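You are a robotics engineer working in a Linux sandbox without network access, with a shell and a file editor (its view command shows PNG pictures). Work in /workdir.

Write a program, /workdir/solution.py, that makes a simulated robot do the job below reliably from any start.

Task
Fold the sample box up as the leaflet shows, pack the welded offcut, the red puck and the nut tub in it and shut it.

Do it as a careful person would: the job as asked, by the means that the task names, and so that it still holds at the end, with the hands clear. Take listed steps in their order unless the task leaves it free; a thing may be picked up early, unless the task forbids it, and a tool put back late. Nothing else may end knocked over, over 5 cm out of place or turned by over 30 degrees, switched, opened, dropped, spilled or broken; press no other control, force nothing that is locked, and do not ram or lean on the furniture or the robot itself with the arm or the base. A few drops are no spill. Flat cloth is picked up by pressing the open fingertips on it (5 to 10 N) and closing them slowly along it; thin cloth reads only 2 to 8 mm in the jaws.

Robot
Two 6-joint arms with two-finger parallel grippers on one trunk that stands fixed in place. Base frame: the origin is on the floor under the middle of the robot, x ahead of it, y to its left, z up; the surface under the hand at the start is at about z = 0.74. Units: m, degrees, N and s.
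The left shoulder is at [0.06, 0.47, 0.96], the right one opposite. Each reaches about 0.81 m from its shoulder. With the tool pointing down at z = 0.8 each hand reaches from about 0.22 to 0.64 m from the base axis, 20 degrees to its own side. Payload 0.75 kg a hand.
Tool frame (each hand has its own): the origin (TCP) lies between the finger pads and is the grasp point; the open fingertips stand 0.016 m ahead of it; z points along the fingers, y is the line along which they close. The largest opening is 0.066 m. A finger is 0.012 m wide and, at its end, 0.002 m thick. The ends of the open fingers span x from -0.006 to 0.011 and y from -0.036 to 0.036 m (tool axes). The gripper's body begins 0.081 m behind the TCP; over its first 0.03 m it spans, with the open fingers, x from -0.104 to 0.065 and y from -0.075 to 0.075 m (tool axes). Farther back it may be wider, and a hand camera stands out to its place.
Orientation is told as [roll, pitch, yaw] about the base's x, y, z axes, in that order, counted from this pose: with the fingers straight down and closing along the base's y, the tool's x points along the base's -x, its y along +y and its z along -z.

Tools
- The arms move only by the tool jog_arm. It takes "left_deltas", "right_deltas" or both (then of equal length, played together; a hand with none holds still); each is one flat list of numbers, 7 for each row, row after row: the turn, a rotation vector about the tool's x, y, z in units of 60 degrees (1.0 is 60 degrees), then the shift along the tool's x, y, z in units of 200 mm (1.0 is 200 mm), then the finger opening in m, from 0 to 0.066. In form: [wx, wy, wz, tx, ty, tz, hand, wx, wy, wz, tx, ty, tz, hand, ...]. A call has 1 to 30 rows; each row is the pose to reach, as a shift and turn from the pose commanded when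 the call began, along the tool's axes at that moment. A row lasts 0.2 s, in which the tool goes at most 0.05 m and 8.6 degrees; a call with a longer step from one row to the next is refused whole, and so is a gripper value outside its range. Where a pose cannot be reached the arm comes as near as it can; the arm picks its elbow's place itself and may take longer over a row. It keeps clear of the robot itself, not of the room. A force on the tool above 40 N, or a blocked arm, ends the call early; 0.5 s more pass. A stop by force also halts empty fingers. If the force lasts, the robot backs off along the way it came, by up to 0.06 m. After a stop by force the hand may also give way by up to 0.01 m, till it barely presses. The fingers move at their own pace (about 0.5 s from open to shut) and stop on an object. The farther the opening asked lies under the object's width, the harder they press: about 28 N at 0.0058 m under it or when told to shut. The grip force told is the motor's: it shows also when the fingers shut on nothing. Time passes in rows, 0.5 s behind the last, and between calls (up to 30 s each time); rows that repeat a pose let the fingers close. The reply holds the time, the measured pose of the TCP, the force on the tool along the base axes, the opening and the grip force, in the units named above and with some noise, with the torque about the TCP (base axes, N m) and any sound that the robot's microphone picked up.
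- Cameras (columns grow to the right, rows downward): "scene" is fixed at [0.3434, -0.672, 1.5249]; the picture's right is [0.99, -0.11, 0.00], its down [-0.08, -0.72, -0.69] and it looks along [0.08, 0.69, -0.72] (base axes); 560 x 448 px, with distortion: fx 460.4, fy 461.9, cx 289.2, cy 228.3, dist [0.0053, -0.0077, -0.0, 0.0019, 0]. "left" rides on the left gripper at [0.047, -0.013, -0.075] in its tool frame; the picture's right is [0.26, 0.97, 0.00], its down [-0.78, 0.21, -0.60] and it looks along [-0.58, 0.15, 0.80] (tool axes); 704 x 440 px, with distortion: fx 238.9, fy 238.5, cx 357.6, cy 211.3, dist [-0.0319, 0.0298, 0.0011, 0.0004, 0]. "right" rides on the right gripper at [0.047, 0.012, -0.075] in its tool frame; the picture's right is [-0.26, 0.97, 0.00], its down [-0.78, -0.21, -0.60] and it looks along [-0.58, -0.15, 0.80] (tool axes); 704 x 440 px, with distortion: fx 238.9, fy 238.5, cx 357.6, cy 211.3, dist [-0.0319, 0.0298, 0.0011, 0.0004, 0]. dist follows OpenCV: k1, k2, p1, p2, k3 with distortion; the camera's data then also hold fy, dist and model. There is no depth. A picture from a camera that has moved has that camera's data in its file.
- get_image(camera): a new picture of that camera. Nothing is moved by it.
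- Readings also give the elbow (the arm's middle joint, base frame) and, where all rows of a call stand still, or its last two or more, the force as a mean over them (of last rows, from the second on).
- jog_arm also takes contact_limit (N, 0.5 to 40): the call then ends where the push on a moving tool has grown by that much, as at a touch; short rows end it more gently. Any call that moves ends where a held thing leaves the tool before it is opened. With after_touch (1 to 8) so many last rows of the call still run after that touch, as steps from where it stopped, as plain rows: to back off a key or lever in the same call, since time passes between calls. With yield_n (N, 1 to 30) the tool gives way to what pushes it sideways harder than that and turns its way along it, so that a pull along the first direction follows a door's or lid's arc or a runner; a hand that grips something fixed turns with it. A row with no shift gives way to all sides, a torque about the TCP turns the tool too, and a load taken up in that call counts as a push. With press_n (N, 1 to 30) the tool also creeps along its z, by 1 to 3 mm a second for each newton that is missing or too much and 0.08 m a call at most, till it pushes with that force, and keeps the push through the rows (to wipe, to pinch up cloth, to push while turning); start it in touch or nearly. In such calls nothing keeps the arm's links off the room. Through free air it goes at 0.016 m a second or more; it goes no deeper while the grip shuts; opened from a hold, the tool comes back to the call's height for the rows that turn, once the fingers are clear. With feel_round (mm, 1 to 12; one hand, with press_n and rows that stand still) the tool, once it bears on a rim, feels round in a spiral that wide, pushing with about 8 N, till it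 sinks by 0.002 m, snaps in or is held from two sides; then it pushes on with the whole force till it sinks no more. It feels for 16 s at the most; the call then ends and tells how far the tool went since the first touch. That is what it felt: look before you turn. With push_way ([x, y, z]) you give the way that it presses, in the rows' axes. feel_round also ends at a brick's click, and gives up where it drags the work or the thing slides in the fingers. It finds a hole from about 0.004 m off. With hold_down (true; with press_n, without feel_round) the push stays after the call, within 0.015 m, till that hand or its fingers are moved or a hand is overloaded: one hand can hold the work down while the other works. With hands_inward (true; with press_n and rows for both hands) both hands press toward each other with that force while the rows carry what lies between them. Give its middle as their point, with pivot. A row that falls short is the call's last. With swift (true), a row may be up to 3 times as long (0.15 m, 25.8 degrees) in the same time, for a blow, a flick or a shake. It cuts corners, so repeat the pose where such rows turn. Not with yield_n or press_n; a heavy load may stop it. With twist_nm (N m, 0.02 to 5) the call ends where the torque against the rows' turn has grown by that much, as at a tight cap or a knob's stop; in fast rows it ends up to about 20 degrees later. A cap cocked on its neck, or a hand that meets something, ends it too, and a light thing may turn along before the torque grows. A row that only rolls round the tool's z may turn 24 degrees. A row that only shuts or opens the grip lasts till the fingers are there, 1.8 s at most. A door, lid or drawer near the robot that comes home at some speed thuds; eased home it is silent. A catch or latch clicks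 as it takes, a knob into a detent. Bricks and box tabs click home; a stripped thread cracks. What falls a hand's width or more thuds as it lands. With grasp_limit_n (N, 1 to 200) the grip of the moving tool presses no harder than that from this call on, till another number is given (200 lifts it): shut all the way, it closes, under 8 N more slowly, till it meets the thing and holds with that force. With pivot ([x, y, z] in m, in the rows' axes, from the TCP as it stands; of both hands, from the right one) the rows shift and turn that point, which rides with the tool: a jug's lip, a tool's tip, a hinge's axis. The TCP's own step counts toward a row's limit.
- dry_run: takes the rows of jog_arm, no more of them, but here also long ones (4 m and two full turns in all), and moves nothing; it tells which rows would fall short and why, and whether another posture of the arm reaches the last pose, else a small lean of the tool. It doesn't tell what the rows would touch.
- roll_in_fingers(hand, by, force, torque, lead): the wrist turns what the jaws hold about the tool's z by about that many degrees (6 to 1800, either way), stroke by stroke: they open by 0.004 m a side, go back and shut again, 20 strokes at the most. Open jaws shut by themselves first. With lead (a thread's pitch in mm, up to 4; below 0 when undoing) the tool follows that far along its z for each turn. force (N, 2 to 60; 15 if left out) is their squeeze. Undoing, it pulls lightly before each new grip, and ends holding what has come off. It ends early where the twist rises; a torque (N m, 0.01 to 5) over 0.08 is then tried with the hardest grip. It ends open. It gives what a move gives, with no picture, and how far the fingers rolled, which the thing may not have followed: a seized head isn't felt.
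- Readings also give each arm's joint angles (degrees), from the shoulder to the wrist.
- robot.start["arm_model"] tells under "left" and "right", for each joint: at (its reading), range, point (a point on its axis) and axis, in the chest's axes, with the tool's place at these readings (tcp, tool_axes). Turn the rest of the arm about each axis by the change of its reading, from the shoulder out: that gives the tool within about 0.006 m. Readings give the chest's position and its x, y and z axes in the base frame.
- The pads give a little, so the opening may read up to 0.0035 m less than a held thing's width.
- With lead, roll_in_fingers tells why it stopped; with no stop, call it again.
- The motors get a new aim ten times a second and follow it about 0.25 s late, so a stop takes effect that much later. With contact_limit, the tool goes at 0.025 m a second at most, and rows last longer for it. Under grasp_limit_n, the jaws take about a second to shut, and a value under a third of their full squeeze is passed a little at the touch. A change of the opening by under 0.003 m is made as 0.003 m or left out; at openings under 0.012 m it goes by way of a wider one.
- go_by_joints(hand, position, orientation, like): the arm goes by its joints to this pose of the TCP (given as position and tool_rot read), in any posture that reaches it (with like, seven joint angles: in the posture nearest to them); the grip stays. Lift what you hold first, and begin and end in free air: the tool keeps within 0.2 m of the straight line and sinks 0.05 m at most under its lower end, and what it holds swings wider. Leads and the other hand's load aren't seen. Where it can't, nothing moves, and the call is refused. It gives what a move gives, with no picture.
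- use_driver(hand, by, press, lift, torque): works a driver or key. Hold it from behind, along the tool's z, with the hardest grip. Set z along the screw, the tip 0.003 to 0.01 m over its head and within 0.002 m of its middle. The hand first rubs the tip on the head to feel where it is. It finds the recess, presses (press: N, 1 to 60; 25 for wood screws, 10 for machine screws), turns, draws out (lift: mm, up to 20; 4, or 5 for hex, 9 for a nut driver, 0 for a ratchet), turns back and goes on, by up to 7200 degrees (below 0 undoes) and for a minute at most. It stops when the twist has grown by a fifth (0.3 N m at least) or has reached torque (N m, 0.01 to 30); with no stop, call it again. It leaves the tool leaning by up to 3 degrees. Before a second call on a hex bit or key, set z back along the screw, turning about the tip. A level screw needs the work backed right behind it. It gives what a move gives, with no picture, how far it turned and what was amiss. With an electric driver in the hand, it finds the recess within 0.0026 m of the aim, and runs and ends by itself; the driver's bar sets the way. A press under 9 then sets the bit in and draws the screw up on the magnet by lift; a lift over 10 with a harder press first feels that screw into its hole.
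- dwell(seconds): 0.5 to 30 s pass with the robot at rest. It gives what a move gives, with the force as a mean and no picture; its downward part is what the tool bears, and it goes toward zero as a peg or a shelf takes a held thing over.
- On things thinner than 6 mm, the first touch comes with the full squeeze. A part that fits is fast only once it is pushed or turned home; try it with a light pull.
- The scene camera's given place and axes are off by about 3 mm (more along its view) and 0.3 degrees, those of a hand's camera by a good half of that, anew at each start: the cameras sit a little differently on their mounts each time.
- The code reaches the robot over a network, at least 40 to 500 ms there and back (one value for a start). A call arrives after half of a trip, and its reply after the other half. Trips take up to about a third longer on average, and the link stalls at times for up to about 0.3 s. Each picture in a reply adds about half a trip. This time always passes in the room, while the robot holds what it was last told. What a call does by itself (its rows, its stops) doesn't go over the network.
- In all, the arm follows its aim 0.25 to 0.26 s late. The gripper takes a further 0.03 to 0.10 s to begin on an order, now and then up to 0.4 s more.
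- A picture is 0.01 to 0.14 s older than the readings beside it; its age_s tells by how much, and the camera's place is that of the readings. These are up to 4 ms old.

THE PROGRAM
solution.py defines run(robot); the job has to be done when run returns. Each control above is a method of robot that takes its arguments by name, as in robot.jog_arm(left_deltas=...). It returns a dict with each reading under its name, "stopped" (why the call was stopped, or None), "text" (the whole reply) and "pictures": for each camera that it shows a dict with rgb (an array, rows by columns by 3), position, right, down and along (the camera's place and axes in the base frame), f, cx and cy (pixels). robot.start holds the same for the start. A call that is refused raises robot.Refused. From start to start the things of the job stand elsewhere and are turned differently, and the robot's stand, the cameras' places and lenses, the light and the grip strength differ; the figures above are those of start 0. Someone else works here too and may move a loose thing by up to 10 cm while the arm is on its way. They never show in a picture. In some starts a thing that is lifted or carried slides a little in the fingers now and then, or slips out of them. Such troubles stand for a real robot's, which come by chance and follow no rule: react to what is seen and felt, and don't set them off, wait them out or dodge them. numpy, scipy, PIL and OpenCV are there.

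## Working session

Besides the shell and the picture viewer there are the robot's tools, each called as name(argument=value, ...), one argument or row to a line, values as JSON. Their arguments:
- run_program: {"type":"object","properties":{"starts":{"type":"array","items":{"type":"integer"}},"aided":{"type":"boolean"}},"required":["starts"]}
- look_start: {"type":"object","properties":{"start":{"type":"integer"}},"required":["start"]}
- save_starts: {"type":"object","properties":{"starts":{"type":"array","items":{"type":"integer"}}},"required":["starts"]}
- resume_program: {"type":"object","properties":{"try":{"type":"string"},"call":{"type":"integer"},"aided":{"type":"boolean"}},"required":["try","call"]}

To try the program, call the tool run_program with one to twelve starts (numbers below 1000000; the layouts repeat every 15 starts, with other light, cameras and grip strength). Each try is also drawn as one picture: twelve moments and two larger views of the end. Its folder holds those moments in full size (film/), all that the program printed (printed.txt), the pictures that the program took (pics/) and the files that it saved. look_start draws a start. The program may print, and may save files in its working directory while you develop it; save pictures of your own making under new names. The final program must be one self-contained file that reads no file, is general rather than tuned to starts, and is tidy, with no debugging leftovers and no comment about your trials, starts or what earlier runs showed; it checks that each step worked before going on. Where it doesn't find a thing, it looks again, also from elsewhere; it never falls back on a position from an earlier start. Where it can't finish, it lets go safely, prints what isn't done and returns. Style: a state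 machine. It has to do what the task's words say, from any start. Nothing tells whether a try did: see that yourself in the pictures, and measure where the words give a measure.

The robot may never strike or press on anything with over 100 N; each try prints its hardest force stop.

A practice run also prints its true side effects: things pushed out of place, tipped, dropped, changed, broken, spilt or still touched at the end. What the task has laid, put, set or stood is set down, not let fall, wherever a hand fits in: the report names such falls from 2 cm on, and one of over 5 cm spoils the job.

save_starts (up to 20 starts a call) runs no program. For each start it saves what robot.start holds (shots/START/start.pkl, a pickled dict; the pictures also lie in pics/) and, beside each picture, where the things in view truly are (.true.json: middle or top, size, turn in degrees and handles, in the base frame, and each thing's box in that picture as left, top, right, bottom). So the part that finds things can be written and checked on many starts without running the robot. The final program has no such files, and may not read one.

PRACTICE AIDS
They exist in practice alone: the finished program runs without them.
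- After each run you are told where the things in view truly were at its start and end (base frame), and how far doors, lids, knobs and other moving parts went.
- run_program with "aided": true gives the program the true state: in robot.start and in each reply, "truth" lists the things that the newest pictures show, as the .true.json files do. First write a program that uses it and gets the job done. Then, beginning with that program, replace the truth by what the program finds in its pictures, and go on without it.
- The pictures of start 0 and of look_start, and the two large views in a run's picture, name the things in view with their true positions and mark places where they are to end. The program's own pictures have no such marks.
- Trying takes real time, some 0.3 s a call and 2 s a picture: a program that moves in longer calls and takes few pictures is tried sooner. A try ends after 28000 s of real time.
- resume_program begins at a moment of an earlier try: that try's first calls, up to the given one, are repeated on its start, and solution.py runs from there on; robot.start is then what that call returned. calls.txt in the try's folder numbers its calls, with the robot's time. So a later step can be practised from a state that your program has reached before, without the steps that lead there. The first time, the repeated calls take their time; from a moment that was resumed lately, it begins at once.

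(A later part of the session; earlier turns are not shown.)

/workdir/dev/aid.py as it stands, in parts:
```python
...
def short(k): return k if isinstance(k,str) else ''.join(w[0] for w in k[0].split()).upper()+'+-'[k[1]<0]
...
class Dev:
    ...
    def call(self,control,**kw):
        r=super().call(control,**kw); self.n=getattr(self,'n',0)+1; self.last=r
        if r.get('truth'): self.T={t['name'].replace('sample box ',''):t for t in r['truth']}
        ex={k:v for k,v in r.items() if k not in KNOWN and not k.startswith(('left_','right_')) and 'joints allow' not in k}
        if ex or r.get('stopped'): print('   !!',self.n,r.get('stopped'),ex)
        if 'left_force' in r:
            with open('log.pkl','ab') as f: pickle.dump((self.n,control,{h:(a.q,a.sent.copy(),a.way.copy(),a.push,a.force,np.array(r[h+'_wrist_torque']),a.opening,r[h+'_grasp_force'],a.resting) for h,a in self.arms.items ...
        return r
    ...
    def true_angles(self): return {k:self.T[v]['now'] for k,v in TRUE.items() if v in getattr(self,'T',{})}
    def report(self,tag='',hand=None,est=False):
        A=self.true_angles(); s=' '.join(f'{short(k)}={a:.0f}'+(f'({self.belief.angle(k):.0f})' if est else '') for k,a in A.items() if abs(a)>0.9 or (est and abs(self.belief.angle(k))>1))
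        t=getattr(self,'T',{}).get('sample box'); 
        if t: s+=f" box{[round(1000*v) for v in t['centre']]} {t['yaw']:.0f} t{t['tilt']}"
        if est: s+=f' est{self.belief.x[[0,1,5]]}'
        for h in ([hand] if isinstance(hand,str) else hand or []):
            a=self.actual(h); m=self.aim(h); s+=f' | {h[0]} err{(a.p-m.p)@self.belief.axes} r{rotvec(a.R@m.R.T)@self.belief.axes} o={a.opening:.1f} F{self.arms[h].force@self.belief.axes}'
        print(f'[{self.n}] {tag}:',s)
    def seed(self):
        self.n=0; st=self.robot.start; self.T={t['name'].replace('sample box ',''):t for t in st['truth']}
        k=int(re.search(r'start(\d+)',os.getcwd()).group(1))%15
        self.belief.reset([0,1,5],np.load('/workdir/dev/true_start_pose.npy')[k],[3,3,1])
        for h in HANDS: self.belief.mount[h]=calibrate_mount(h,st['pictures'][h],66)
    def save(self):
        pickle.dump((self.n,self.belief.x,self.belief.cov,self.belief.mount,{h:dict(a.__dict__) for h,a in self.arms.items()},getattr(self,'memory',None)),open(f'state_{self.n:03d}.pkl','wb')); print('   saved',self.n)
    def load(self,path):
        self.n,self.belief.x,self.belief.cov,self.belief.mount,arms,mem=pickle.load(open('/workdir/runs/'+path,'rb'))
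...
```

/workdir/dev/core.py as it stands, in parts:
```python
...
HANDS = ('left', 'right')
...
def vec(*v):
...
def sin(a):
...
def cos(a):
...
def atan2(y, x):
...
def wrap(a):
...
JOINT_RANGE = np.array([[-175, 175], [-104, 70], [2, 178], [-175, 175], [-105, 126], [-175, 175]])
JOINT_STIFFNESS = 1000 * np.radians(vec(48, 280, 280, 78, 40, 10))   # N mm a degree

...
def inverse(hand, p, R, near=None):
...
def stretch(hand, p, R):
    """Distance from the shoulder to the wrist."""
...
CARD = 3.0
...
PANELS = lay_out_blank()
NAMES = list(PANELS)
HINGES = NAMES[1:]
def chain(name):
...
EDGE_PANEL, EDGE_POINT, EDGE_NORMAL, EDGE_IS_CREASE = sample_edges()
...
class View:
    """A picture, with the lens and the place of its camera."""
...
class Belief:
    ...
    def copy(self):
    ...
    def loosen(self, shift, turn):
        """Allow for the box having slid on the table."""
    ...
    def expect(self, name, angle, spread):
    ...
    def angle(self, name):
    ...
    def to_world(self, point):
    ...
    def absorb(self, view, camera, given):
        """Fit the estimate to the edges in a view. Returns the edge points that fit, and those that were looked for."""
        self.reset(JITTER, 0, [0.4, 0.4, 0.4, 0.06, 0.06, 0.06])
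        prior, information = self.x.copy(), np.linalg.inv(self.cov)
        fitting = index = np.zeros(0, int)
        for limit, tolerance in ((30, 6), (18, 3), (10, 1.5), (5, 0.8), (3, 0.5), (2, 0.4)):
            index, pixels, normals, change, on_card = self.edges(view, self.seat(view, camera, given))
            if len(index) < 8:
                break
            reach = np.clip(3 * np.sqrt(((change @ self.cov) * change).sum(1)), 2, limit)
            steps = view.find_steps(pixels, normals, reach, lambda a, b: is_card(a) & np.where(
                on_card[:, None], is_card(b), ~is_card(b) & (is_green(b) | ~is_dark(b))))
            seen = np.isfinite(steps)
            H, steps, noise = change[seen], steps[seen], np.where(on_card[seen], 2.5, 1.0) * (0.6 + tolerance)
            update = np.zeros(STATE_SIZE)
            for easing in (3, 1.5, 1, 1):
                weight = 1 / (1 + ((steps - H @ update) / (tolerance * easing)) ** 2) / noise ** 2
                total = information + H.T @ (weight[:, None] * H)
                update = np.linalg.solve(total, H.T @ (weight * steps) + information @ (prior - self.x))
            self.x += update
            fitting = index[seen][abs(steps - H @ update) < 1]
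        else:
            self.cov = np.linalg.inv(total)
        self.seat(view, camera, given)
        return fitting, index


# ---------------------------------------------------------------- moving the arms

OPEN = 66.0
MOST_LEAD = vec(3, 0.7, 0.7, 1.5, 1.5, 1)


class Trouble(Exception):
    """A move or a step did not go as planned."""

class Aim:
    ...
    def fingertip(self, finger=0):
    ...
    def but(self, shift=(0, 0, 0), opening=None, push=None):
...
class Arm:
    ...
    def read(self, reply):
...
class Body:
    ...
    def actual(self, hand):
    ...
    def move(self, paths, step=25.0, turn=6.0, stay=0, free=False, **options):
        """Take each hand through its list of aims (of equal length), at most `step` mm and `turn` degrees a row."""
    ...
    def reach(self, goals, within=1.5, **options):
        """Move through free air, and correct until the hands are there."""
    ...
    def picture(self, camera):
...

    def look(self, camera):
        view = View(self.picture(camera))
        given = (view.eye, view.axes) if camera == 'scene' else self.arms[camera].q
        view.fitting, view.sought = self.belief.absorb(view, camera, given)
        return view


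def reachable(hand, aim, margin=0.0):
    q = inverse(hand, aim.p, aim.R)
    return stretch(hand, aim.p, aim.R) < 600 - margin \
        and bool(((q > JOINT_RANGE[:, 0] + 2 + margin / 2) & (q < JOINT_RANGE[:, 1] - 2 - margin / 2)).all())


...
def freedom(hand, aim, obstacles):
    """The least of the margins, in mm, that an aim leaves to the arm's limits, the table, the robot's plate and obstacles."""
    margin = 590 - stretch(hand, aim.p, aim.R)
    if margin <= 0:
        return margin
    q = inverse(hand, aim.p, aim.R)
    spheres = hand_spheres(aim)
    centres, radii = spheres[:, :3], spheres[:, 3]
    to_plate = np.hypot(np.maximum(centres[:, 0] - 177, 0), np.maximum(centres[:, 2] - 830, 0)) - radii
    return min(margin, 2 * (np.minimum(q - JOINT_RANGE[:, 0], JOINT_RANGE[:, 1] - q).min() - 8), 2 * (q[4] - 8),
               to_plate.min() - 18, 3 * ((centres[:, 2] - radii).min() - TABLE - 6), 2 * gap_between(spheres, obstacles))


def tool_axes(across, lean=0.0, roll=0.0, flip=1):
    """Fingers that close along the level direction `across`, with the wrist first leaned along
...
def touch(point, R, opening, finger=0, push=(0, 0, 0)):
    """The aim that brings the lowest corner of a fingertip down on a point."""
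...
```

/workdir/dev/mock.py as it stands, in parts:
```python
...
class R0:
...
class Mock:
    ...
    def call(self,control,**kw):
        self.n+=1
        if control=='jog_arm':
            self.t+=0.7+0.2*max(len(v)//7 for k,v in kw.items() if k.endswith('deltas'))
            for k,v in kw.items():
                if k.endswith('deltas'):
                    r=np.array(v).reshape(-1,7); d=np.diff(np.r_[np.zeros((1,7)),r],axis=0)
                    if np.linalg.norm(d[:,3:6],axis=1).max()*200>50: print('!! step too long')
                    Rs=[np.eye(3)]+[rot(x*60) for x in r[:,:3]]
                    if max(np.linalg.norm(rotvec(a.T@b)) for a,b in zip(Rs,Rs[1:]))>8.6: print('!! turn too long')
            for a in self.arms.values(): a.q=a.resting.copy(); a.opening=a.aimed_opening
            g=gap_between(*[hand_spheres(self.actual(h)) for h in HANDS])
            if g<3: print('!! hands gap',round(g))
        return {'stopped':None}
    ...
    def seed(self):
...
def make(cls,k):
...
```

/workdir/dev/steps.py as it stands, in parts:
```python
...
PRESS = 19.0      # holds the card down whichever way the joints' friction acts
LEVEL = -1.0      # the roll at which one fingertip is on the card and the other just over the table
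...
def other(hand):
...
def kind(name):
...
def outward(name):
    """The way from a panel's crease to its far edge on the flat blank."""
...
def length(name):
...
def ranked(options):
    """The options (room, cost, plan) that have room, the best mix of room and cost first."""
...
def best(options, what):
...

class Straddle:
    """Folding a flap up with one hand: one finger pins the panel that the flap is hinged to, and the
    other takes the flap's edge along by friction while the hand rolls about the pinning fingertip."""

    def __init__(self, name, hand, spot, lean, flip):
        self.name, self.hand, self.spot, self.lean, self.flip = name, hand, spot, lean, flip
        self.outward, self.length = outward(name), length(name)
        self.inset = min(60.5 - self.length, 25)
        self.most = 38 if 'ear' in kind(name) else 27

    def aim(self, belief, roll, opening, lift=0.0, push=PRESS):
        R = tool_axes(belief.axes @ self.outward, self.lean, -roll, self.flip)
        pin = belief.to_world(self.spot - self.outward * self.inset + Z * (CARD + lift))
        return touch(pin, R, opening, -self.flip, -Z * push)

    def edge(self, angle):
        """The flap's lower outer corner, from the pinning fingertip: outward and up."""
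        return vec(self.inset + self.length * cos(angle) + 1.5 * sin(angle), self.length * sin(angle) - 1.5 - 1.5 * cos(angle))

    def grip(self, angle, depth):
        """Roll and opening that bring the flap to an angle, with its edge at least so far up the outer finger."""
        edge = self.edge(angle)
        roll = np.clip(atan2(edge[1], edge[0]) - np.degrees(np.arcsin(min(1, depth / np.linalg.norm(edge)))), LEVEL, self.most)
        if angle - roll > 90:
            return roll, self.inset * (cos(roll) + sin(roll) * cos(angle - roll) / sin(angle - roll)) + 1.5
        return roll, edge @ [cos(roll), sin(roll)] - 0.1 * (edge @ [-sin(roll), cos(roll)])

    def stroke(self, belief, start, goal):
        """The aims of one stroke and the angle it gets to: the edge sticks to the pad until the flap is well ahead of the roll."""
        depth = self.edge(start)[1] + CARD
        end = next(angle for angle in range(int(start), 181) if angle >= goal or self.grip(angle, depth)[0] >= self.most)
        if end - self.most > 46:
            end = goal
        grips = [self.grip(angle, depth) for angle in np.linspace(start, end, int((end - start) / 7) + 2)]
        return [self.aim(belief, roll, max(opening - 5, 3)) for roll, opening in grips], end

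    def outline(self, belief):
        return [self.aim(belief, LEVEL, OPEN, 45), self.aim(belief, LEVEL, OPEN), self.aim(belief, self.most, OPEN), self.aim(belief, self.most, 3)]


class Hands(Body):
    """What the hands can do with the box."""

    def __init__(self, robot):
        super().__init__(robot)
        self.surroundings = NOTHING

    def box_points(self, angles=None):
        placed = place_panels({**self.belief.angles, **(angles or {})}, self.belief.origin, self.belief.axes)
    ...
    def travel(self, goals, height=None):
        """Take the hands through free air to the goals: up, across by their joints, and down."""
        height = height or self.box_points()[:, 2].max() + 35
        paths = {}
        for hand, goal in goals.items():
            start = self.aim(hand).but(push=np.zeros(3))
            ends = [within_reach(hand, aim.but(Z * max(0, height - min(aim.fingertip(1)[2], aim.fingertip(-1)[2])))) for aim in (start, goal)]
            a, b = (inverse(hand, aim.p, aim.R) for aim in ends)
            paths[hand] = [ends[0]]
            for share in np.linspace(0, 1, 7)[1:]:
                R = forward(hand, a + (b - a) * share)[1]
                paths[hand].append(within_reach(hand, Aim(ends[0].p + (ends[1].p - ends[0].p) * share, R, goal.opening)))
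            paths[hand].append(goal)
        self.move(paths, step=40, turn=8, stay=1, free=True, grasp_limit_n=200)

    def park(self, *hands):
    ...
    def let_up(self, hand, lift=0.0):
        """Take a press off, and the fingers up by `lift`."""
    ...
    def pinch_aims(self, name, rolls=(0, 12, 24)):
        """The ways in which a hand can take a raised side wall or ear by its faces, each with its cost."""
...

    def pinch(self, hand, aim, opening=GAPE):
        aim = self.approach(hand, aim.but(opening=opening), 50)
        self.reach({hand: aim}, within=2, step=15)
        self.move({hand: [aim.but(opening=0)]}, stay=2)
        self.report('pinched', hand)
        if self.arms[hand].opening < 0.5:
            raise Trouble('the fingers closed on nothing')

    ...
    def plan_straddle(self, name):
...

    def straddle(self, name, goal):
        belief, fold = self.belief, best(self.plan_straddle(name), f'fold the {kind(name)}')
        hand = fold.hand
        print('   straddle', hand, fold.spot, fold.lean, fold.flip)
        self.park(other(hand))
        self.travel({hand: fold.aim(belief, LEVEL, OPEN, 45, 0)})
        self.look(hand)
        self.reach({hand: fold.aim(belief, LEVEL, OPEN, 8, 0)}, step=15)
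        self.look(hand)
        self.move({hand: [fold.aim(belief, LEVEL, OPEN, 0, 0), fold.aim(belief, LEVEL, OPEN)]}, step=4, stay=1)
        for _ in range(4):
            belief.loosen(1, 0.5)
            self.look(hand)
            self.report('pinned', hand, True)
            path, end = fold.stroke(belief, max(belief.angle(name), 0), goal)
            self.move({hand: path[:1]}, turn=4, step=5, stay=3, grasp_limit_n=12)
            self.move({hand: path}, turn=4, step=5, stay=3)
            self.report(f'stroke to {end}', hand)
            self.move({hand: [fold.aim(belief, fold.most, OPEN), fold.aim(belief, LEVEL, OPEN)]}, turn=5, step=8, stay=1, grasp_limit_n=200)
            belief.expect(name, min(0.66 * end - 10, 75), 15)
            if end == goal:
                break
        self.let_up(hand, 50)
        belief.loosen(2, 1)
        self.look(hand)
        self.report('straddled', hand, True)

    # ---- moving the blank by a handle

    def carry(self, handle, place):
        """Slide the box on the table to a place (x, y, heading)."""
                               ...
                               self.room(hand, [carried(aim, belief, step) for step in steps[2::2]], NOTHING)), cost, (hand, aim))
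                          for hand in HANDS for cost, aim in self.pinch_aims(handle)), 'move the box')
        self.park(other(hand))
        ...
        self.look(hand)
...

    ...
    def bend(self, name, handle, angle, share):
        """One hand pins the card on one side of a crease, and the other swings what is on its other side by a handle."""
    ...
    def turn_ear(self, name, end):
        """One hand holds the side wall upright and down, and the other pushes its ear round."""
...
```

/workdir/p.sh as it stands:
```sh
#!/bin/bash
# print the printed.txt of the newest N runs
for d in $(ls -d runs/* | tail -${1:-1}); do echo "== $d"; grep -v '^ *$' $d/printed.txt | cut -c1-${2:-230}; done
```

```bash
cd /workdir; python3 - <<'E'
s=open('dev/core.py').read()
old=s[s.index("    def look(self, camera):"):s.index("def reachable(")]
new='''    def look(self, camera, name=None, guesses=()):
        """Bring the belief up to date with a picture; a crease's angle is sought from each of the guesses."""
        view = View(self.picture(camera))
        given = (view.eye, view.axes) if camera == 'scene' else self.arms[camera].q
        if name:
            self.belief.expect(name, max(guesses, key=lambda guess: self.belief.support(view, camera, given, name, guess)), 7)
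        view.fitting, view.sought = self.belief.absorb(view, camera, given)
        return view


'''
s=s.replace(old,new)
s=s.replace('''        return fitting, index

''','''        return fitting, index

    def support(self, view, camera, given, name, angle):
        """How well a view bears out that a crease stands near an angle."""
        trial = self.copy()
        trial.expect(name, angle, 7)
        moved = [k for k, other in enumerate(NAMES) if name in chain(other)]
        fitting, sought = (np.isin(EDGE_PANEL[index], moved).sum() for index in trial.absorb(view, camera, given))
        return fitting / (sought + 8)

''')
open('dev/core.py','w').write(s)

s=open('dev/steps.py').read()
old=s[s.index("class Straddle:"):s.index("class Hands(")]
new='''class Straddle:
    """Folding a flap up with one hand: one finger pins the panel that the flap is hinged to, and the
    other takes the flap's edge along by friction while the hand rolls about the pinning fingertip."""

    def __init__(self, name, hand, spot, lean, flip):
        self.name, self.hand, self.spot, self.lean, self.flip = name, hand, spot, lean, flip
        self.outward, self.length = outward(name), length(name)
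        self.most = 38 if 'ear' in kind(name) else 30
        self.begin_at(0)

    def begin_at(self, angle):
        self.start = max(angle, 0)
        self.inset = min(59.5 - self.length * cos(self.start) - 3 * sin(self.start), 42)

    def aim(self, belief, roll, opening, lift=0.0, push=PRESS):
        R = tool_axes(belief.axes @ self.outward, self.lean, -roll, self.flip)
        pin = belief.to_world(self.spot - self.outward * self.inset + Z * (CARD + lift))
        return touch(pin, R, opening, -self.flip, -Z * push)

    def edge(self, angle):
        """The flap's lower outer corner, from the pinning fingertip: outward and up."""
        return vec(self.inset + self.length * cos(angle) + 1.5 * sin(angle), self.length * sin(angle) - 1.5 - 1.5 * cos(angle))

    def grip(self, angle):
        """Roll and opening that bring the flap to an angle."""
        edge, depth = self.edge(angle), self.edge(self.start)[1] + CARD
        roll = np.clip(atan2(edge[1], edge[0]) - np.degrees(np.arcsin(min(1, depth / np.linalg.norm(edge)))), LEVEL, self.most)
        if angle - roll > 90:
            return roll, self.inset * (cos(roll) + sin(roll) * cos(angle - roll) / sin(angle - roll)) + 1.5
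        return roll, edge @ [cos(roll), sin(roll)] - 0.1 * (edge @ [-sin(roll), cos(roll)])

    def stroke(self, belief, goal):
        """The aims of one stroke and the angle it gets to: the edge sticks to the pad until the flap is well ahead of the roll."""
        end = next(angle for angle in range(int(self.start), 181) if angle >= goal or self.grip(angle)[0] >= self.most)
        if end - self.most > 58:
            end = goal
        grips = [self.grip(angle) for angle in np.linspace(self.start, end, int((end - self.start) / 7) + 2)]
        return [self.aim(belief, roll, max(opening - 4, 3)) for roll, opening in grips], end

    def outline(self, belief):
        return [self.aim(belief, LEVEL, OPEN, 45), self.aim(belief, LEVEL, OPEN), self.aim(belief, self.most, OPEN), self.aim(belief, self.most, 3)]


'''
s=s.replace(old,new)
old=s[s.index("    def straddle(self, name, goal):"):s.index("    # ---- moving the blank")]
new='''    def straddle(self, name, goal, enough):
        """Fold a flap toward `goal`, stroke by stroke, until it stays at `enough`."""
        belief, fold = self.belief, best(self.plan_straddle(name), f'fold the {kind(name)}')
        hand = fold.hand
        print('   straddle', hand, fold.spot, fold.lean, fold.flip)
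        self.park(other(hand))
        fold.begin_at(belief.angle(name))
        self.travel({hand: fold.aim(belief, LEVEL, OPEN, 45, 0)})
        self.look(hand)
        for _ in range(7):
            fold.begin_at(belief.angle(name))
            self.reach({hand: fold.aim(belief, LEVEL, OPEN, 8, 0)}, step=15)
            if fold.start < 5:
                self.look(hand)
            self.move({hand: [fold.aim(belief, LEVEL, OPEN, 0, 0), fold.aim(belief, LEVEL, OPEN)]}, step=4, stay=1)
            self.report('pinned', hand, True)
            path, end = fold.stroke(belief, goal)
            self.move({hand: path[:1]}, turn=4, step=5, stay=2, grasp_limit_n=9)
            self.move({hand: path}, turn=4, step=5, stay=3)
            self.report(f'stroke to {end}', hand)
            self.move({hand: [fold.aim(belief, fold.most, OPEN), fold.aim(belief, LEVEL, OPEN), fold.aim(belief, LEVEL, OPEN, 0, 0),
                              fold.aim(belief, LEVEL, OPEN, 20, 0)]}, step=10, stay=1, free=True, grasp_limit_n=200)
            belief.loosen(3, 1.5)
            self.look(hand, name, np.arange(fold.start, min(0.66 * end, 90) + 10, 14))
            self.report('rest', hand, True)
            if belief.angle(name) >= enough:
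                return self.let_up(hand, 30)
        raise Trouble(f'the {kind(name)} does not stay up')

'''
s=s.replace(old,new)
open('dev/steps.py','w').write(s)
E
cat > solution.py <<'E'
import sys; sys.path.insert(0,'/workdir/dev')
from aid import *
from steps import *
class D(Dev,Hands): pass
def run(robot):
    try: job(robot)
    except Trouble as e: print('TROUBLE',e)
    print(' '*3000)
def job(robot):
    b=D(robot); b.load('036_start13/state_071.pkl'); B=b.belief
    FE,BE,SN,SF,WN,WF=('front ear',-1),('back ear',-1),('side',-1),('side',1),('wing',-1),('wing',1)
    b.straddle(SF,150,72); b.save()
    b.carry(SF,vec(415,-30,-15)); b.save()
    b.bend(SN,SF,52,0.7); b.save()
    b.bend(WN,SF,55,0.7); b.save()
    b.straddle(SN,90,42); b.save()
    b.turn_ear(FE,-45); b.save()
E
```

```text
(no output)
```

resume_program(
  try="036_start13",
  call=71,
  aided=true,
)

```text
start 13: the program ran to its end; ended at 143 s after 8 calls; force stops 0; side effects: labbox is still touched; labbox right side is still touched; picture: runs/037_start13/film.png
truly, at the start (base frame, m): sample box middle [0.418, -0.005, 0.741], turned -11.0 degrees; welded offcut middle [0.452, -0.307, 0.751], turned 140.0 degrees; sample box inside top [0.418, -0.003, 0.743], turned -11.0 degrees; red puck middle [0.405, -0.23, 0.75], turned -86.0 degrees; nut tub middle [0.454, 0.294, 0.753], turned -41.0 degrees; sample box left back ear middle [0.333, 0.091, 0.741], turned to 0.0 degrees (shut 90.0, open 0.0); sample box left lid wing middle [0.357, 0.163, 0.741], turned to 0.0 degrees (shut 90.0, open 0.0); sample box left side middle [0.317, 0.015, 0.741], turned to 0.0 degrees (shut 90.0, open 0.0); sample box back wall middle [0.433, 0.071, 0.741], turned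 to -0.0 degrees (shut 90.0, open 0.0); sample box inner wall middle [0.394, -0.124, 0.741], turned to 0.0 degrees (shut 90.0, open 0.0); sample box lid middle [0.447, 0.142, 0.741], turned to -0.0 degrees (shut 90.0, open 0.0); sample box wall top middle [0.398, -0.103, 0.741], turned to -0.0 degrees (shut 90.0, open 0.0); sample box front wall middle [0.402, -0.081, 0.741], turned to -0.0 degrees (shut 90.0, open 0.0); sample box lid flap middle [0.461, 0.209, 0.741], turned to 0.0 degrees (shut 90.0, open 0.0); sample box left front ear middle [0.302, -0.062, 0.741], turned to 0.0 degrees (shut 90.0, open 0.0); sample box right front ear middle [0.503, -0.102, 0.741], turned to -0.0 degrees (shut 90.0, open 0.0)
truly, at the end (base frame, m): sample box middle [0.402, -0.043, 0.741], turned 28.0 degrees; welded offcut middle [0.452, -0.307, 0.751], turned 140.0 degrees; sample box inside top [0.401, -0.041, 0.743], turned 28.0 degrees; red puck middle [0.405, -0.23, 0.75], turned -86.0 degrees; nut tub middle [0.454, 0.294, 0.753], turned -41.0 degrees; sample box right back ear middle [0.455, 0.073, 0.747], turned to 1.4 degrees (shut 90.0, open 0.0); sample box right side middle [0.492, 0.006, 0.747], turned to 15.6 degrees (shut 90.0, open 0.0); sample box back wall middle [0.365, 0.026, 0.742], turned to 0.0 degrees (shut 90.0, open 0.0); sample box right lid wing middle [0.412, 0.136, 0.743], turned to 7.9 degrees (shut 90.0, open 0.0); sample box right front ear middle [0.529, -0.064, 0.746], turned to 0.0 degrees (shut 90.0, open 0.0); sample box lid middle [0.331, 0.09, 0.742], turned to -0.0 degrees (shut 90.0, open 0.0); sample box front wall middle [0.439, -0.111, 0.742], turned to 0.0 degrees (shut 90.0, open 0.0); sample box wall top middle [0.449, -0.131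, 0.742], turned to -0.0 degrees (shut 90.0, open 0.0); sample box inner wall middle [0.459, -0.149, 0.742], turned to -0.0 degrees (shut 90.0, open 0.0); sample box lid flap middle [0.299, 0.15, 0.742], turned to 0.0 degrees (shut 90.0, open 0.0); sample box left back ear middle [0.276, -0.023, 0.742], turned to 0.6 degrees (shut 90.0, open 0.0)
truly, parts that move: sample box left back ear turns from 90 (shut) to 0 (open) degrees: 0 at the start, 0 to 0.6 on the way, 0.6 at the end; sample box left lid wing turns from 90 (shut) to 0 (open) degrees: 0 at the start, 0 to 0 on the way, 0 at the end; sample box left side turns from 90 (shut) to 0 (open) degrees: 0 at the start, -0.5 to 10.6 on the way, -0.1 at the end; sample box back wall turns from 90 (shut) to 0 (open) degrees: -0 at the start, -0 to 11.4 on the way, 0 at the end; sample box inner wall turns from 90 (shut) to 0 (open) degrees: 0 at the start, 0 to 0 on the way, -0 at the end; sample box lid turns from 90 (shut) to 0 (open) degrees: -0 at the start, -0 to 5.6 on the way, -0 at the end; sample box wall top turns from 90 (shut) to 0 (open) degrees: -0 at the start, -0 to -0 on the way, -0 at the end; sample box front wall turns from 90 (shut) to 0 (open) degrees: -0 at the start, -0 to 0.1 on the way, 0 at the end
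```

```bash
cd /workdir; ./p.sh 1 200
```

```text
== runs/037_start13
   straddle left [84. 35.  0.] 25 -1
[78] pinned: S+=15(9) BE+=1(0) W+=8(7) box[402, -43, 741] 28 t0 est[403.5 -43.2  27.8] | l err[-1.6  2.8 -0.8] r[0.7 1.1 1.1] o=65.8 F[ 0.5 -3.9 14.4]
TROUBLE the left hand cannot reach [456.  36. 765.]
```

```bash
cd /workdir; cat > dev/m3.py <<'E'
from mock import *
from steps import *
b=make(Hands,13); b.seed(); B=b.belief
n,B.x,B.cov,_,_,_=pickle.load(open('runs/036_start13/state_071.pkl','rb'))
for r,c,f in ranked(b.plan_straddle(('side',1)))[:4]:
    print(round(r),c,f.hand,f.spot,f.lean,f.flip)
    f.begin_at(9)
    for a in f.stroke(B,150)[0][::2]: print('   ',inverse(f.hand,a.p,a.R),round(stretch(f.hand,a.p,a.R)))
E
python3 dev/m3.py
```

```text
26 18.0 left [84. 35.  0.] 25 -1
    [ 44.  49.  77.  16.  32. 150.] 510
    [ 47.  47.  79.   4.  28. 161.] 503
    [ 50.  46.  81. -16.  26. 178.] 496
    [  53.   46.   83.  -37.   27. -163.] 491
    [  56.   47.   84.  -55.   30. -149.] 488
25 18.0 left [84. 35.  0.] 25 1
    [ 45.  49.  75.  15.  33. -28.] 516
    [ 47.  48.  77.   3.  30. -19.] 509
    [ 50.  47.  79. -16.  27.  -3.] 502
    [ 54.  47.  81. -36.  28.  15.] 497
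    [ 57.  47.  82. -53.  31.  29.] 494
28 22.2 left [84. 35.  0.] 32 1
    [ 44.  47.  82.  28.  23. -41.] 494
    [ 46.  46.  84.  13.  18. -29.] 487
    [ 49.  45.  86. -18.  15.  -1.] 480
    [ 53.  45.  88. -50.  17.  29.] 475
    [ 56.  45.  89. -71.  23.  47.] 472
27 22.2 left [84. 35.  0.] 32 -1
    [ 43.  47.  84.  30.  22. 136.] 489
    [ 46.  46.  86.  14.  17. 150.] 482
    [ 49.  45.  88. -19.  14. 180.] 475
    [  52.   44.   90.  -54.   16. -148.] 470
    [  55.   45.   90.  -74.   22. -130.] 467
```

```bash
cd /workdir; python3 - <<'E'
s=open('dev/core.py').read()
s=s.replace("""2 * (np.minimum(q - JOINT_RANGE[:, 0], JOINT_RANGE[:, 1] - q).min() - 8), 2 * (q[4] - 8),
""","""2 * np.minimum(q - EASY_RANGE[:, 0], EASY_RANGE[:, 1] - q).min(),
""")
s=s.replace("JOINT_STIFFNESS =","EASY_RANGE = np.array([[-160, 160], [-96, 62], [10, 170], [-125, 125], [8, 118], [-145, 145]])\nJOINT_STIFFNESS =",1)
open('dev/core.py','w').write(s)
E
python3 dev/m3.py | head -3
```

```text
25 18.0 left [84. 35.  0.] 25 1
    [ 45.  49.  75.  15.  33. -28.] 516
    [ 47.  48.  77.   3.  30. -19.] 509
```

resume_program(
  try="036_start13",
  call=71,
  aided=true,
)

```text
start 13: the program ran to its end; ended at 164 s after 18 calls; force stops 0; side effects: none; picture: runs/038_start13/film.png
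truly, at the start (base frame, m): sample box middle [0.418, -0.005, 0.741], turned -11.0 degrees; welded offcut middle [0.452, -0.307, 0.751], turned 140.0 degrees; sample box inside top [0.418, -0.003, 0.743], turned -11.0 degrees; red puck middle [0.405, -0.23, 0.75], turned -86.0 degrees; nut tub middle [0.454, 0.294, 0.753], turned -41.0 degrees; sample box left back ear middle [0.333, 0.091, 0.741], turned to 0.0 degrees (shut 90.0, open 0.0); sample box left lid wing middle [0.357, 0.163, 0.741], turned to 0.0 degrees (shut 90.0, open 0.0); sample box left side middle [0.317, 0.015, 0.741], turned to 0.0 degrees (shut 90.0, open 0.0); sample box back wall middle [0.433, 0.071, 0.741], turned to -0.0 degrees (shut 90.0, open 0.0); sample box inner wall middle [0.394, -0.124, 0.741], turned to 0.0 degrees (shut 90.0, open 0.0); sample box lid middle [0.447, 0.142, 0.741], turned to -0.0 degrees (shut 90.0, open 0.0); sample box wall top middle [0.398, -0.103, 0.741], turned to -0.0 degrees (shut 90.0, open 0.0); sample box front wall middle [0.402, -0.081, 0.741], turned to -0.0 degrees (shut 90.0, open 0.0); sample box lid flap middle [0.461, 0.209, 0.741], turned to 0.0 degrees (shut 90.0, open 0.0); sample box left front ear middle [0.302, -0.062, 0.741], turned to 0.0 degrees (shut 90.0, open 0.0); sample box right front ear middle [0.503, -0.102, 0.741], turned to -0.0 degrees (shut 90.0, open 0.0)
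truly, at the end (base frame, m): sample box middle [0.401, -0.041, 0.742], turned 28.0 degrees; welded offcut middle [0.452, -0.307, 0.751], turned 140.0 degrees; sample box inside top [0.4, -0.04, 0.743], turned 28.0 degrees; red puck middle [0.405, -0.23, 0.75], turned -86.0 degrees; nut tub middle [0.454, 0.294, 0.753], turned -41.0 degrees; sample box right side middle [0.479, 0.001, 0.759], turned to 73.2 degrees (shut 90.0, open 0.0); sample box right back ear middle [0.443, 0.069, 0.759], turned to -1.3 degrees (shut 90.0, open 0.0); sample box back wall middle [0.363, 0.027, 0.742], turned to 0.0 degrees (shut 90.0, open 0.0); sample box right front ear middle [0.517, -0.067, 0.759], turned to -1.3 degrees (shut 90.0, open 0.0); sample box right lid wing middle [0.409, 0.137, 0.743], turned to 7.9 degrees (shut 90.0, open 0.0); sample box lid middle [0.329, 0.091, 0.742], turned to -0.0 degrees (shut 90.0, open 0.0); sample box front wall middle [0.438, -0.11, 0.742], turned to 0.1 degrees (shut 90.0, open 0.0); sample box wall top middle [0.448, -0.129, 0.742], turned to -0.0 degrees (shut 90.0, open 0.0); sample box inner wall middle [0.458, -0.148, 0.742], turned to -0.0 degrees (shut 90.0, open 0.0); sample box left side middle [0.31, -0.09, 0.742], turned to 0.0 degrees (shut 90.0, open 0.0); sample box left back ear middle [0.274, -0.022, 0.742], turned to 0.6 degrees (shut 90.0, open 0.0)
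truly, parts that move: sample box left back ear turns from 90 (shut) to 0 (open) degrees: 0 at the start, 0 to 0.6 on the way, 0.6 at the end; sample box left lid wing turns from 90 (shut) to 0 (open) degrees: 0 at the start, 0 to 0 on the way, 0 at the end; sample box left side turns from 90 (shut) to 0 (open) degrees: 0 at the start, -0.1 to 0 on the way, 0 at the end; sample box back wall turns from 90 (shut) to 0 (open) degrees: -0 at the start, -0 to -0 on the way, 0 at the end; sample box inner wall turns from 90 (shut) to 0 (open) degrees: 0 at the start, 0 to 0 on the way, -0 at the end; sample box lid turns from 90 (shut) to 0 (open) degrees: -0 at the start, -0 to -0 on the way, -0 at the end; sample box wall top turns from 90 (shut) to 0 (open) degrees: -0 at the start, -0 to -0 on the way, -0 at the end; sample box front wall turns from 90 (shut) to 0 (open) degrees: -0 at the start, -0 to 0.1 on the way, 0.1 at the end
```

```bash
cd /workdir; ./p.sh 1 200
```

```text
== runs/038_start13
   straddle left [84. 35.  0.] 25 1
[76] pinned: S+=15(9) BE+=1(0) W+=8(9) box[402, -43, 741] 28 t0 est[403.6 -43.1  27.8] | l err[-1.1  1.6 -1.2] r[0.4 1.1 1.3] o=65.8 F[ 0.1  0.3 11.3]
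[78] stroke to 63: S+=68 BE+=1 W+=8 box[403, -43, 741] 28 t0 | l err[ 1.5  1.3 -0.4] r[-0.7  0.7  2.1] o=47.0 F[-1.   3.2 16.1]
[80] rest: S+=32(32) BE+=1(0) W+=8(9) box[402, -42, 742] 28 t0 est[402.  -41.9  28. ] | l err[ 2.7 -4.9  7.2] r[-1.4 -0.4  0. ] o=66.0 F[  4.5 -13.2  -8.6]
[84] pinned: S+=32(32) BE+=1(0) W+=8(9) box[401, -42, 741] 28 t0 est[402.  -41.9  28. ] | l err[-0.5  2.6 -0.9] r[0.6 1.2 1.2] o=65.8 F[ 1.2 -8.2 12.7]
[86] stroke to 150: S+=135 FE+=-2 BE+=-2 W+=8 box[402, -41, 741] 28 t0 | l err[6.4 5.  0.2] r[ 1.4 -0.2  0.3] o=16.2 F[ 1.   4.4 14.1]
[88] rest: S+=73(74) FE+=-1(0) BE+=-1(-0) W+=8(9) box[401, -41, 742] 28 t0 est[401.4 -40.6  28. ] | l err[ 1.4 -0.7  1.1] r[-0.2  0.3  0.3] o=66.0 F[ 2.3 -5.2 -8.3]
   saved 89
TROUBLE no room to move the box
```

```bash
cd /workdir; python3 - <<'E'
s=open('dev/steps.py').read()
s=s.replace("def carry(self, handle, place):","def carry(self, place):")
s=s.replace("for hand in HANDS for cost, aim in self.pinch_aims(handle)), 'move the box')","for handle in self.handles() for hand in HANDS for cost, aim in self.pinch_aims(handle)), 'move the box')")
s=s.replace("    def pinch(self, hand, aim,","""    def handles(self):
        angle = self.belief.angle
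        return [name for name in HINGES if angle(name) > 55 and (kind(name) == 'side' or 'ear' in kind(name) and angle(PANELS[name].parent) < 5)]

    def pinch(self, hand, aim,""")
open('dev/steps.py','w').write(s)
s=open('solution.py').read()
s=s.replace("036_start13/state_071","038_start13/state_089").replace("    b.straddle(SF,150,72); b.save()\n","").replace("b.carry(SF,","b.carry(")
open('solution.py','w').write(s)
E
cat > dev/dry.py <<'E'
"""run solution.py's job() on the kinematic stand-in"""
from mock import *
import aid, importlib, os
sys.path.insert(0,'/workdir'); import solution
class M(Mock,solution.D):
    def look(self,camera,name=None,guesses=()):
        self.t+=.3
        if name: self.belief.expect(name,max(guesses)-8,1)
    def call(self,control,**kw):
        r=Mock.call(self,control,**kw)
        for a in self.arms.values(): a.opening=max(a.opening,1.8)
        return r
    def true_angles(self): return {k:self.belief.angle(k) for k in HINGES}
solution.D=M; M.k=int(sys.argv[1]) if len(sys.argv)>1 else 13
try: solution.job(R0(M.k))
except Trouble as e: print('TROUBLE',e)
E
cd dev; python3 dry.py
```

```text
  t 16 n 96
   bend ('side', -1) right [ 84.  -35.    7.6] [ 0.   3.4 -9.4] pin [-91.  35.   5.] [ 2.7 -2.6 -9.3] 27.04946333771113
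  t 48 n 109
   bend ('wing', -1) right [ 84.  -35.    7.6] [ 0.   3.4 -9.4] pin [-86.5 160.    4. ] [ 1.2 -1.7 -9.8] 27.04946333771113
!! step too long
  t 80 n 123
   straddle right [-84. -35.   0.] 18 1
!! step too long
  t 113 n 136
   ear ('front ear', -1) left [-84.   35.    8.4] [ 0.  -5.  -8.7] lean 6
  t 142 n 149
```

```bash
cd /workdir; sed -i "s/print('!! step too long')/print('!! step too long',np.linalg.norm(d[:,3:6],axis=1)*200)/" dev/mock.py; cd dev; python3 dry.py | grep '!!'
```

```text
!! step too long [26.3  0.   0.   0.   0.   0.   0.  53.8  0. ]
!! step too long [26.3 34.4 30.2 30.2 30.3 30.3 30.4 50.8  0. ]
```

```bash
cd /workdir; sed -i "s/self.move(paths, step=40, turn=8, stay=1, free=True/self.move(paths, step=32, turn=7, stay=1, free=True/" dev/steps.py; cd dev; python3 dry.py | grep '!!'
```

```text
!! step too long [26.3  0.   0.   0.   0.   0.   0.  53.8  0. ]
```

resume_program(
  try="038_start13",
  call=89,
  aided=true,
)

```text
start 13: the program ran to its end; ended at 277 s after 63 calls; force stops 1, the hardest at 44 N; side effects: labbox is still touched; labbox left side is still touched; picture: runs/039_start13/film.png
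truly, at the start (base frame, m): sample box middle [0.418, -0.005, 0.741], turned -11.0 degrees; welded offcut middle [0.452, -0.307, 0.751], turned 140.0 degrees; sample box inside top [0.418, -0.003, 0.743], turned -11.0 degrees; red puck middle [0.405, -0.23, 0.75], turned -86.0 degrees; nut tub middle [0.454, 0.294, 0.753], turned -41.0 degrees; sample box left back ear middle [0.333, 0.091, 0.741], turned to 0.0 degrees (shut 90.0, open 0.0); sample box left lid wing middle [0.357, 0.163, 0.741], turned to 0.0 degrees (shut 90.0, open 0.0); sample box left side middle [0.317, 0.015, 0.741], turned to 0.0 degrees (shut 90.0, open 0.0); sample box back wall middle [0.433, 0.071, 0.741], turned to -0.0 degrees (shut 90.0, open 0.0); sample box inner wall middle [0.394, -0.124, 0.741], turned to 0.0 degrees (shut 90.0, open 0.0); sample box lid middle [0.447, 0.142, 0.741], turned to -0.0 degrees (shut 90.0, open 0.0); sample box wall top middle [0.398, -0.103, 0.741], turned to -0.0 degrees (shut 90.0, open 0.0); sample box front wall middle [0.402, -0.081, 0.741], turned to -0.0 degrees (shut 90.0, open 0.0); sample box lid flap middle [0.461, 0.209, 0.741], turned to 0.0 degrees (shut 90.0, open 0.0); sample box left front ear middle [0.302, -0.062, 0.741], turned to 0.0 degrees (shut 90.0, open 0.0); sample box right front ear middle [0.503, -0.102, 0.741], turned to -0.0 degrees (shut 90.0, open 0.0)
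truly, at the end (base frame, m): sample box middle [0.415, -0.025, 0.741], turned -12.0 degrees; welded offcut middle [0.452, -0.307, 0.751], turned 140.0 degrees; sample box inside top [0.415, -0.024, 0.743], turned -12.0 degrees; red puck middle [0.405, -0.23, 0.75], turned -86.0 degrees; nut tub middle [0.454, 0.294, 0.753], turned -41.0 degrees; sample box left front ear middle [0.32, -0.072, 0.769], turned to 65.2 degrees (shut 90.0, open 0.0); sample box left side middle [0.32, -0.005, 0.755], turned to 45.4 degrees (shut 90.0, open 0.0); sample box front wall middle [0.398, -0.102, 0.742], turned to 0.0 degrees (shut 90.0, open 0.0); sample box wall top middle [0.393, -0.123, 0.742], turned to 0.0 degrees (shut 90.0, open 0.0); sample box left back ear middle [0.336, 0.07, 0.755], turned to 0.6 degrees (shut 90.0, open 0.0); sample box inner wall middle [0.389, -0.144, 0.742], turned to -0.0 degrees (shut 90.0, open 0.0); sample box back wall middle [0.431, 0.051, 0.741], turned to 0.0 degrees (shut 90.0, open 0.0); sample box right side middle [0.502, -0.044, 0.759], turned to 73.1 degrees (shut 90.0, open 0.0); sample box right front ear middle [0.486, -0.121, 0.759], turned to -1.3 degrees (shut 90.0, open 0.0); sample box left lid wing middle [0.356, 0.143, 0.744], turned to 8.9 degrees (shut 90.0, open 0.0); sample box right back ear middle [0.518, 0.031, 0.759], turned to -1.0 degrees (shut 90.0, open 0.0)
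truly, parts that move: sample box left back ear turns from 90 (shut) to 0 (open) degrees: 0 at the start, 0 to 0.6 on the way, 0.6 at the end; sample box left lid wing turns from 90 (shut) to 0 (open) degrees: 0 at the start, 0 to 47.2 on the way, 8.9 at the end; sample box left side turns from 90 (shut) to 0 (open) degrees: 0 at the start, -0.1 to 92.8 on the way, 45.4 at the end; sample box back wall turns from 90 (shut) to 0 (open) degrees: -0 at the start, -4.5 to 3.6 on the way, 0 at the end; sample box inner wall turns from 90 (shut) to 0 (open) degrees: 0 at the start, 0 to 0 on the way, -0 at the end; sample box lid turns from 90 (shut) to 0 (open) degrees: -0 at the start, -0 to 3.7 on the way, 0 at the end; sample box wall top turns from 90 (shut) to 0 (open) degrees: -0 at the start, -0 to -0 on the way, 0 at the end; sample box front wall turns from 90 (shut) to 0 (open) degrees: -0 at the start, -0 to 1.3 on the way, 0 at the end
```

```bash
cd /workdir; ./p.sh 1 200
```

```text
== runs/039_start13
[94] pinched: S+=73 FE+=-1 BE+=-1 FE-=77 box[400, -41, 742] 28 t0 | r err[ 0.5 -0.3 -0.7] r[-0.1 -0.2  0.1] o=1.8 F[9.2 2.4 0.4]
[98] carried: S+=73(74) FE+=-1(0) BE+=-1(-0) FE-=66(67) box[414, -28, 742] -14 t0 est[414.8 -27.5 -14.6] | r err[0.7 0.4 1.2] r[ 0.1 -0.3 -0.2] o=57.5 F[ 0.3 -0.4 -7.3]
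   saved 98
   bend ('side', -1) right [ 84.  -35.    7.6] [ 0.   3.4 -9.4] pin [-91.  35.   5.] [ 2.7 -2.6 -9.3] 26.22068550383969
[102] pinched: S+=90 FE+=-1 BE+=-1 W+=8 FE-=65 box[412, -27, 742] -14 t0 | r err[-1.4  0.3 -1.7] r[0.1 0.3 0.4] o=1.8 F[-0.3 -0.7  5.3]
[107] pressed: S+=89 FE+=-1 BE+=-1 FE-=65 box[412, -27, 741] -14 t0 | l err[-1.9  1.2 -1.3] r[0.4 0.4 0.5] o=0.0 F[ 4.6 -4.2 11.5]
[108] swung: back=3 S+=84 FE+=-1 BE+=-1 S-=19 FE-=65 W-=3 box[407, -26, 770] -14 t19 | r err[ 0.6 -0.8 -0.9] r[0.  0.3 0.1] o=1.8 F[10.2 15.8 -7. ] | l err[-2.2  1.2 -1.3] r[0.4 0.5 0.6] o=0.0 F[ 3.7 
[109] swung: back=4 S+=78 FE+=-1 S-=36 FE-=65 W-=12 box[394, -24, 795] -15 t38 | r err[ 3.4 -2.   1. ] r[ 0.3  0.4 -0.4] o=1.8 F[ 9.2 16.6 -8. ] | l err[-1.9  1.1 -0.2] r[0.3 0.5 0.5] o=0.0 F[ 3.3 -2.
[110] swung: back=4 S+=76 FE+=-1 S-=45 FE-=65 W-=21 box[382, -22, 809] -15 t50 | r err[ 7.2 -3.1  1.6] r[ 0.2  0.1 -0.8] o=1.8 F[ 8.3 13.5 -6.6] | l err[-1.5  1.   0.7] r[0.3 0.4 0.5] o=0.0 F[ 3.2 -1.
[116] bent: front=1(0) S+=73(74) FE+=-1(0) BE+=-1(-0) S-=10(9) FE-=65(67) W-=7(-0) box[415, -25, 742] -12 t0 est[415.7 -25.5 -12.4]
   saved 116
   bend ('wing', -1) right [ 84.  -35.    7.6] [ 0.   3.4 -9.4] pin [-86.5 160.    4. ] [ 1.7 -1.2 -9.8] 23.708935974877164
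[122] pinched: front=1 S+=89 FE+=-1 BE+=-1 W+=8 S-=10 FE-=65 box[416, -24, 742] -12 t0 | r err[ 0.2  1.3 -0.2] r[ 0.4 -0.2  0.1] o=1.8 F[10.1 12.7 -1.3]
[126] pressed: front=1 back=-2 lid=1 S+=89 FE+=-1 BE+=-1 box[416, -24, 743] -12 t1 | l err[-2.4  0.1 -1.4] r[-0.   0.3 -0.1] o=0.0 F[ 4.3 -3.1 12.5]
[127] swung: front=1 back=-3 lid=2 S+=84 FE+=-1 BE+=-1 W-=20 box[409, -23, 772] -12 t21 | r err[1.4 1.3 2.7] r[ 0.5 -0.4  0.1] o=1.8 F[11.4 15.8 -6.5] | l err[-2.5 -0.  -1.1] r[-0.   0.3 -0.4] o=0.0 F
[128] swung: front=1 back=-4 lid=3 S+=80 FE+=-1 BE+=-1 W-=37 box[393, -20, 797] -13 t40 | r err[2.7 0.2 2.9] r[ 0.6 -0.5 -0.1] o=1.8 F[ 7.7 17.2 -5.9] | l err[-2.9 -0.  -0.4] r[-0.   0.3 -0.5] o=0.0 F
[129] swung: front=1 back=-4 lid=4 S+=77 FE+=-1 BE+=-1 W-=47 box[379, -17, 808] -13 t52 | r err[ 3.9 -0.6  3.4] r[ 0.6 -0.4 -0.2] o=1.8 F[ 7.6 16.9 -4.6] | l err[-3.2 -0.2 -0.1] r[ 0.   0.4 -0.6] o=0.
[135] bent: S+=73(74) FE+=-1(0) BE+=-1(-0) W-=9(6) box[416, -25, 742] -12 t0 est[419.9 -26.2 -11.6]
   saved 135
   straddle right [-84. -35.   0.] 18 1
[141] pinned: S+=73(74) FE+=-1(0) S-=23(9) FE-=65(67) W-=9(6) box[416, -25, 741] -12 t0 est[419.  -26.  -11.8] | r err[-1.9  0.2 -0.2] r[-0.2 -0.   1.5] o=66.0 F[ 0.5  3.7 11.6]
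[143] stroke to 63: S+=73 FE+=-1 BE+=-1 S-=71 FE-=65 W-=9 box[415, -25, 741] -12 t0 | r err[-3.4 -0.1 -0.7] r[-0.  -0.7  0.3] o=47.5 F[ -9.5 -14.7  21.1]
[145] rest: S+=73(74) FE+=-1(0) S-=34(36) FE-=65(67) W-=9(6) box[415, -25, 742] -12 t0 est[416.6 -25.5 -12.5] | r err[-1.   4.3  3.6] r[0.6 0.  0.2] o=66.0 F[ 0.6  2.1 -8.3]
[149] pinned: S+=73(74) FE+=-1(0) S-=34(36) FE-=65(67) W-=9(6) box[415, -25, 741] -12 t0 est[416.6 -25.5 -12.5] | r err[-0.2 -1.1 -0.6] r[-0.2 -0.5  2.3] o=66.0 F[ 1.2  3.  11.5]
[151] stroke to 90: S+=73 FE+=-1 BE+=-1 S-=93 FE-=65 W-=9 box[414, -26, 741] -12 t0 | r err[-2.4 -1.4 -0.2] r[ 0.3 -0.7  1.2] o=36.2 F[-5.4 -8.2 19.1]
   !! 152 stopped in row 2 (right hand): the force on the tool passed its limit at 44 N (the readings are from after the stop); the commanded pose is now the measured one {'stopped in row 2 (right han
TROUBLE stopped in row 2 (right hand): the force on the tool passed its limit at 44 N (the readings are from after the stop); the commanded pose is now the measured one
```

```bash
cd /workdir; python3 - <<'E'
s=open('dev/steps.py').read()
old=s[s.index("            self.move({hand: [fold.aim(belief, fold.most, OPEN), fold.aim(belief, LEVEL, OPEN), fold"):s.index("            belief.loosen(3, 1.5)")]
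new='''            freed = path[-1].but(path[-1].R[:, 1] * fold.flip * (OPEN - path[-1].opening) / 2, OPEN, np.zeros(3))
            self.move({hand: [freed, freed.but(Z * 12), fold.aim(belief, LEVEL, OPEN, 22, 0)]}, step=8, stay=1, free=True, grasp_limit_n=200)
'''
s=s.replace(old,new)
open('dev/steps.py','w').write(s)
s=open('dev/aid.py').read()
old=s[s.index("    def report("):s.index("    def seed(")]
new='''    def report(self,tag='',hand=None,est=False):
        A=self.true_angles(); P=self.__dict__.setdefault('told',{}); s=''
        for k,a in A.items():
            e=self.belief.angle(k); off=est and abs(e-a)>4
            if abs(a-P.get(k,0))>2.4 or off: s+=f' {short(k)}={a:.0f}'+(f'({e:.0f})' if off else ''); P[k]=a
        t=getattr(self,'T',{}).get('sample box')
        if t:
            c=np.r_[1000*np.array(t['centre']),t['yaw']]
            if abs(c-P.get('box',0)).max()>3: s+=f" box{c.round().astype(int)}"; P['box']=c
            d=self.belief.x[[0,1,5]]-c[[0,1,3]]; d[2]=wrap(d[2])
            if est and abs(d).max()>5: s+=f' OFF{d}'
        for h in ([hand] if isinstance(hand,str) else hand or []):
            a=self.actual(h); m=self.aim(h); i=lambda v:np.round(v).astype(int)
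            s+=f' |{h[0]} e{i((a.p-m.p)@self.belief.axes)} o{a.opening:.1f} F{i(self.arms[h].force@self.belief.axes)}'
        print(f'[{self.n}] {tag}:{s}')
'''
s=s.replace(old,new).replace("print('   !!',self.n,r.get('stopped'),ex)","print('   !!',self.n,str(r.get('stopped') or ex)[:150])")
open('dev/aid.py','w').write(s)
E
cat > solution.py <<'E'
import sys; sys.path.insert(0,'/workdir/dev')
from aid import *
from steps import *
class D(Dev,Hands): pass
def run(robot):
    try: job(robot)
    except Trouble as e: print('TROUBLE',e)
    print(' '*3000)
FE,BE,SN,SF,WN,WF,FF,BF=('front ear',-1),('back ear',-1),('side',-1),('side',1),('wing',-1),('wing',1),('front ear',1),('back ear',1)
def job(robot):
    b=D(robot); b.load('039_start13/state_135.pkl'); B=b.belief
    b.straddle(SN,90,42); b.save()
    b.turn_ear(FE,-45); b.save()
    b.straddle(SN,150,72); b.save()
    b.turn_ear(FE,150); b.save()
    b.carry(vec(400,0,12)); b.save()
    b.turn_ear(FF,150); b.save()
    b.carry(vec(410,-20,-15)); b.save()
    b.bend('front',SN,52,1.0); b.save()
E
cd dev; python3 dry.py
```

```text
   straddle right [-84. -35.   0.] 18 1
  t 21 n 143
   ear ('front ear', -1) left [-84.   35.    9.1] [ 0.  -6.4 -7.7] lean 0
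  t 51 n 156
   straddle right [-84. -35.   0.] 18 1
  t 74 n 164
   ear ('front ear', -1) left [-84.   35.    9.1] [ 0.  -6.4 -7.7] lean 0
  t 104 n 177
  t 121 n 184
   ear ('front ear', 1) left [84.  35.   7.6] [ 0.  -3.4 -9.4] lean 24
  t 152 n 197
  t 171 n 204
   bend front left [-84.   35.    9.7] [ 0.  -7.7 -6.4] pin [ -0.  -66.2   6.2] [ 0.1  6.7 -7.4] 26.46733293212077
  t 207 n 218
```

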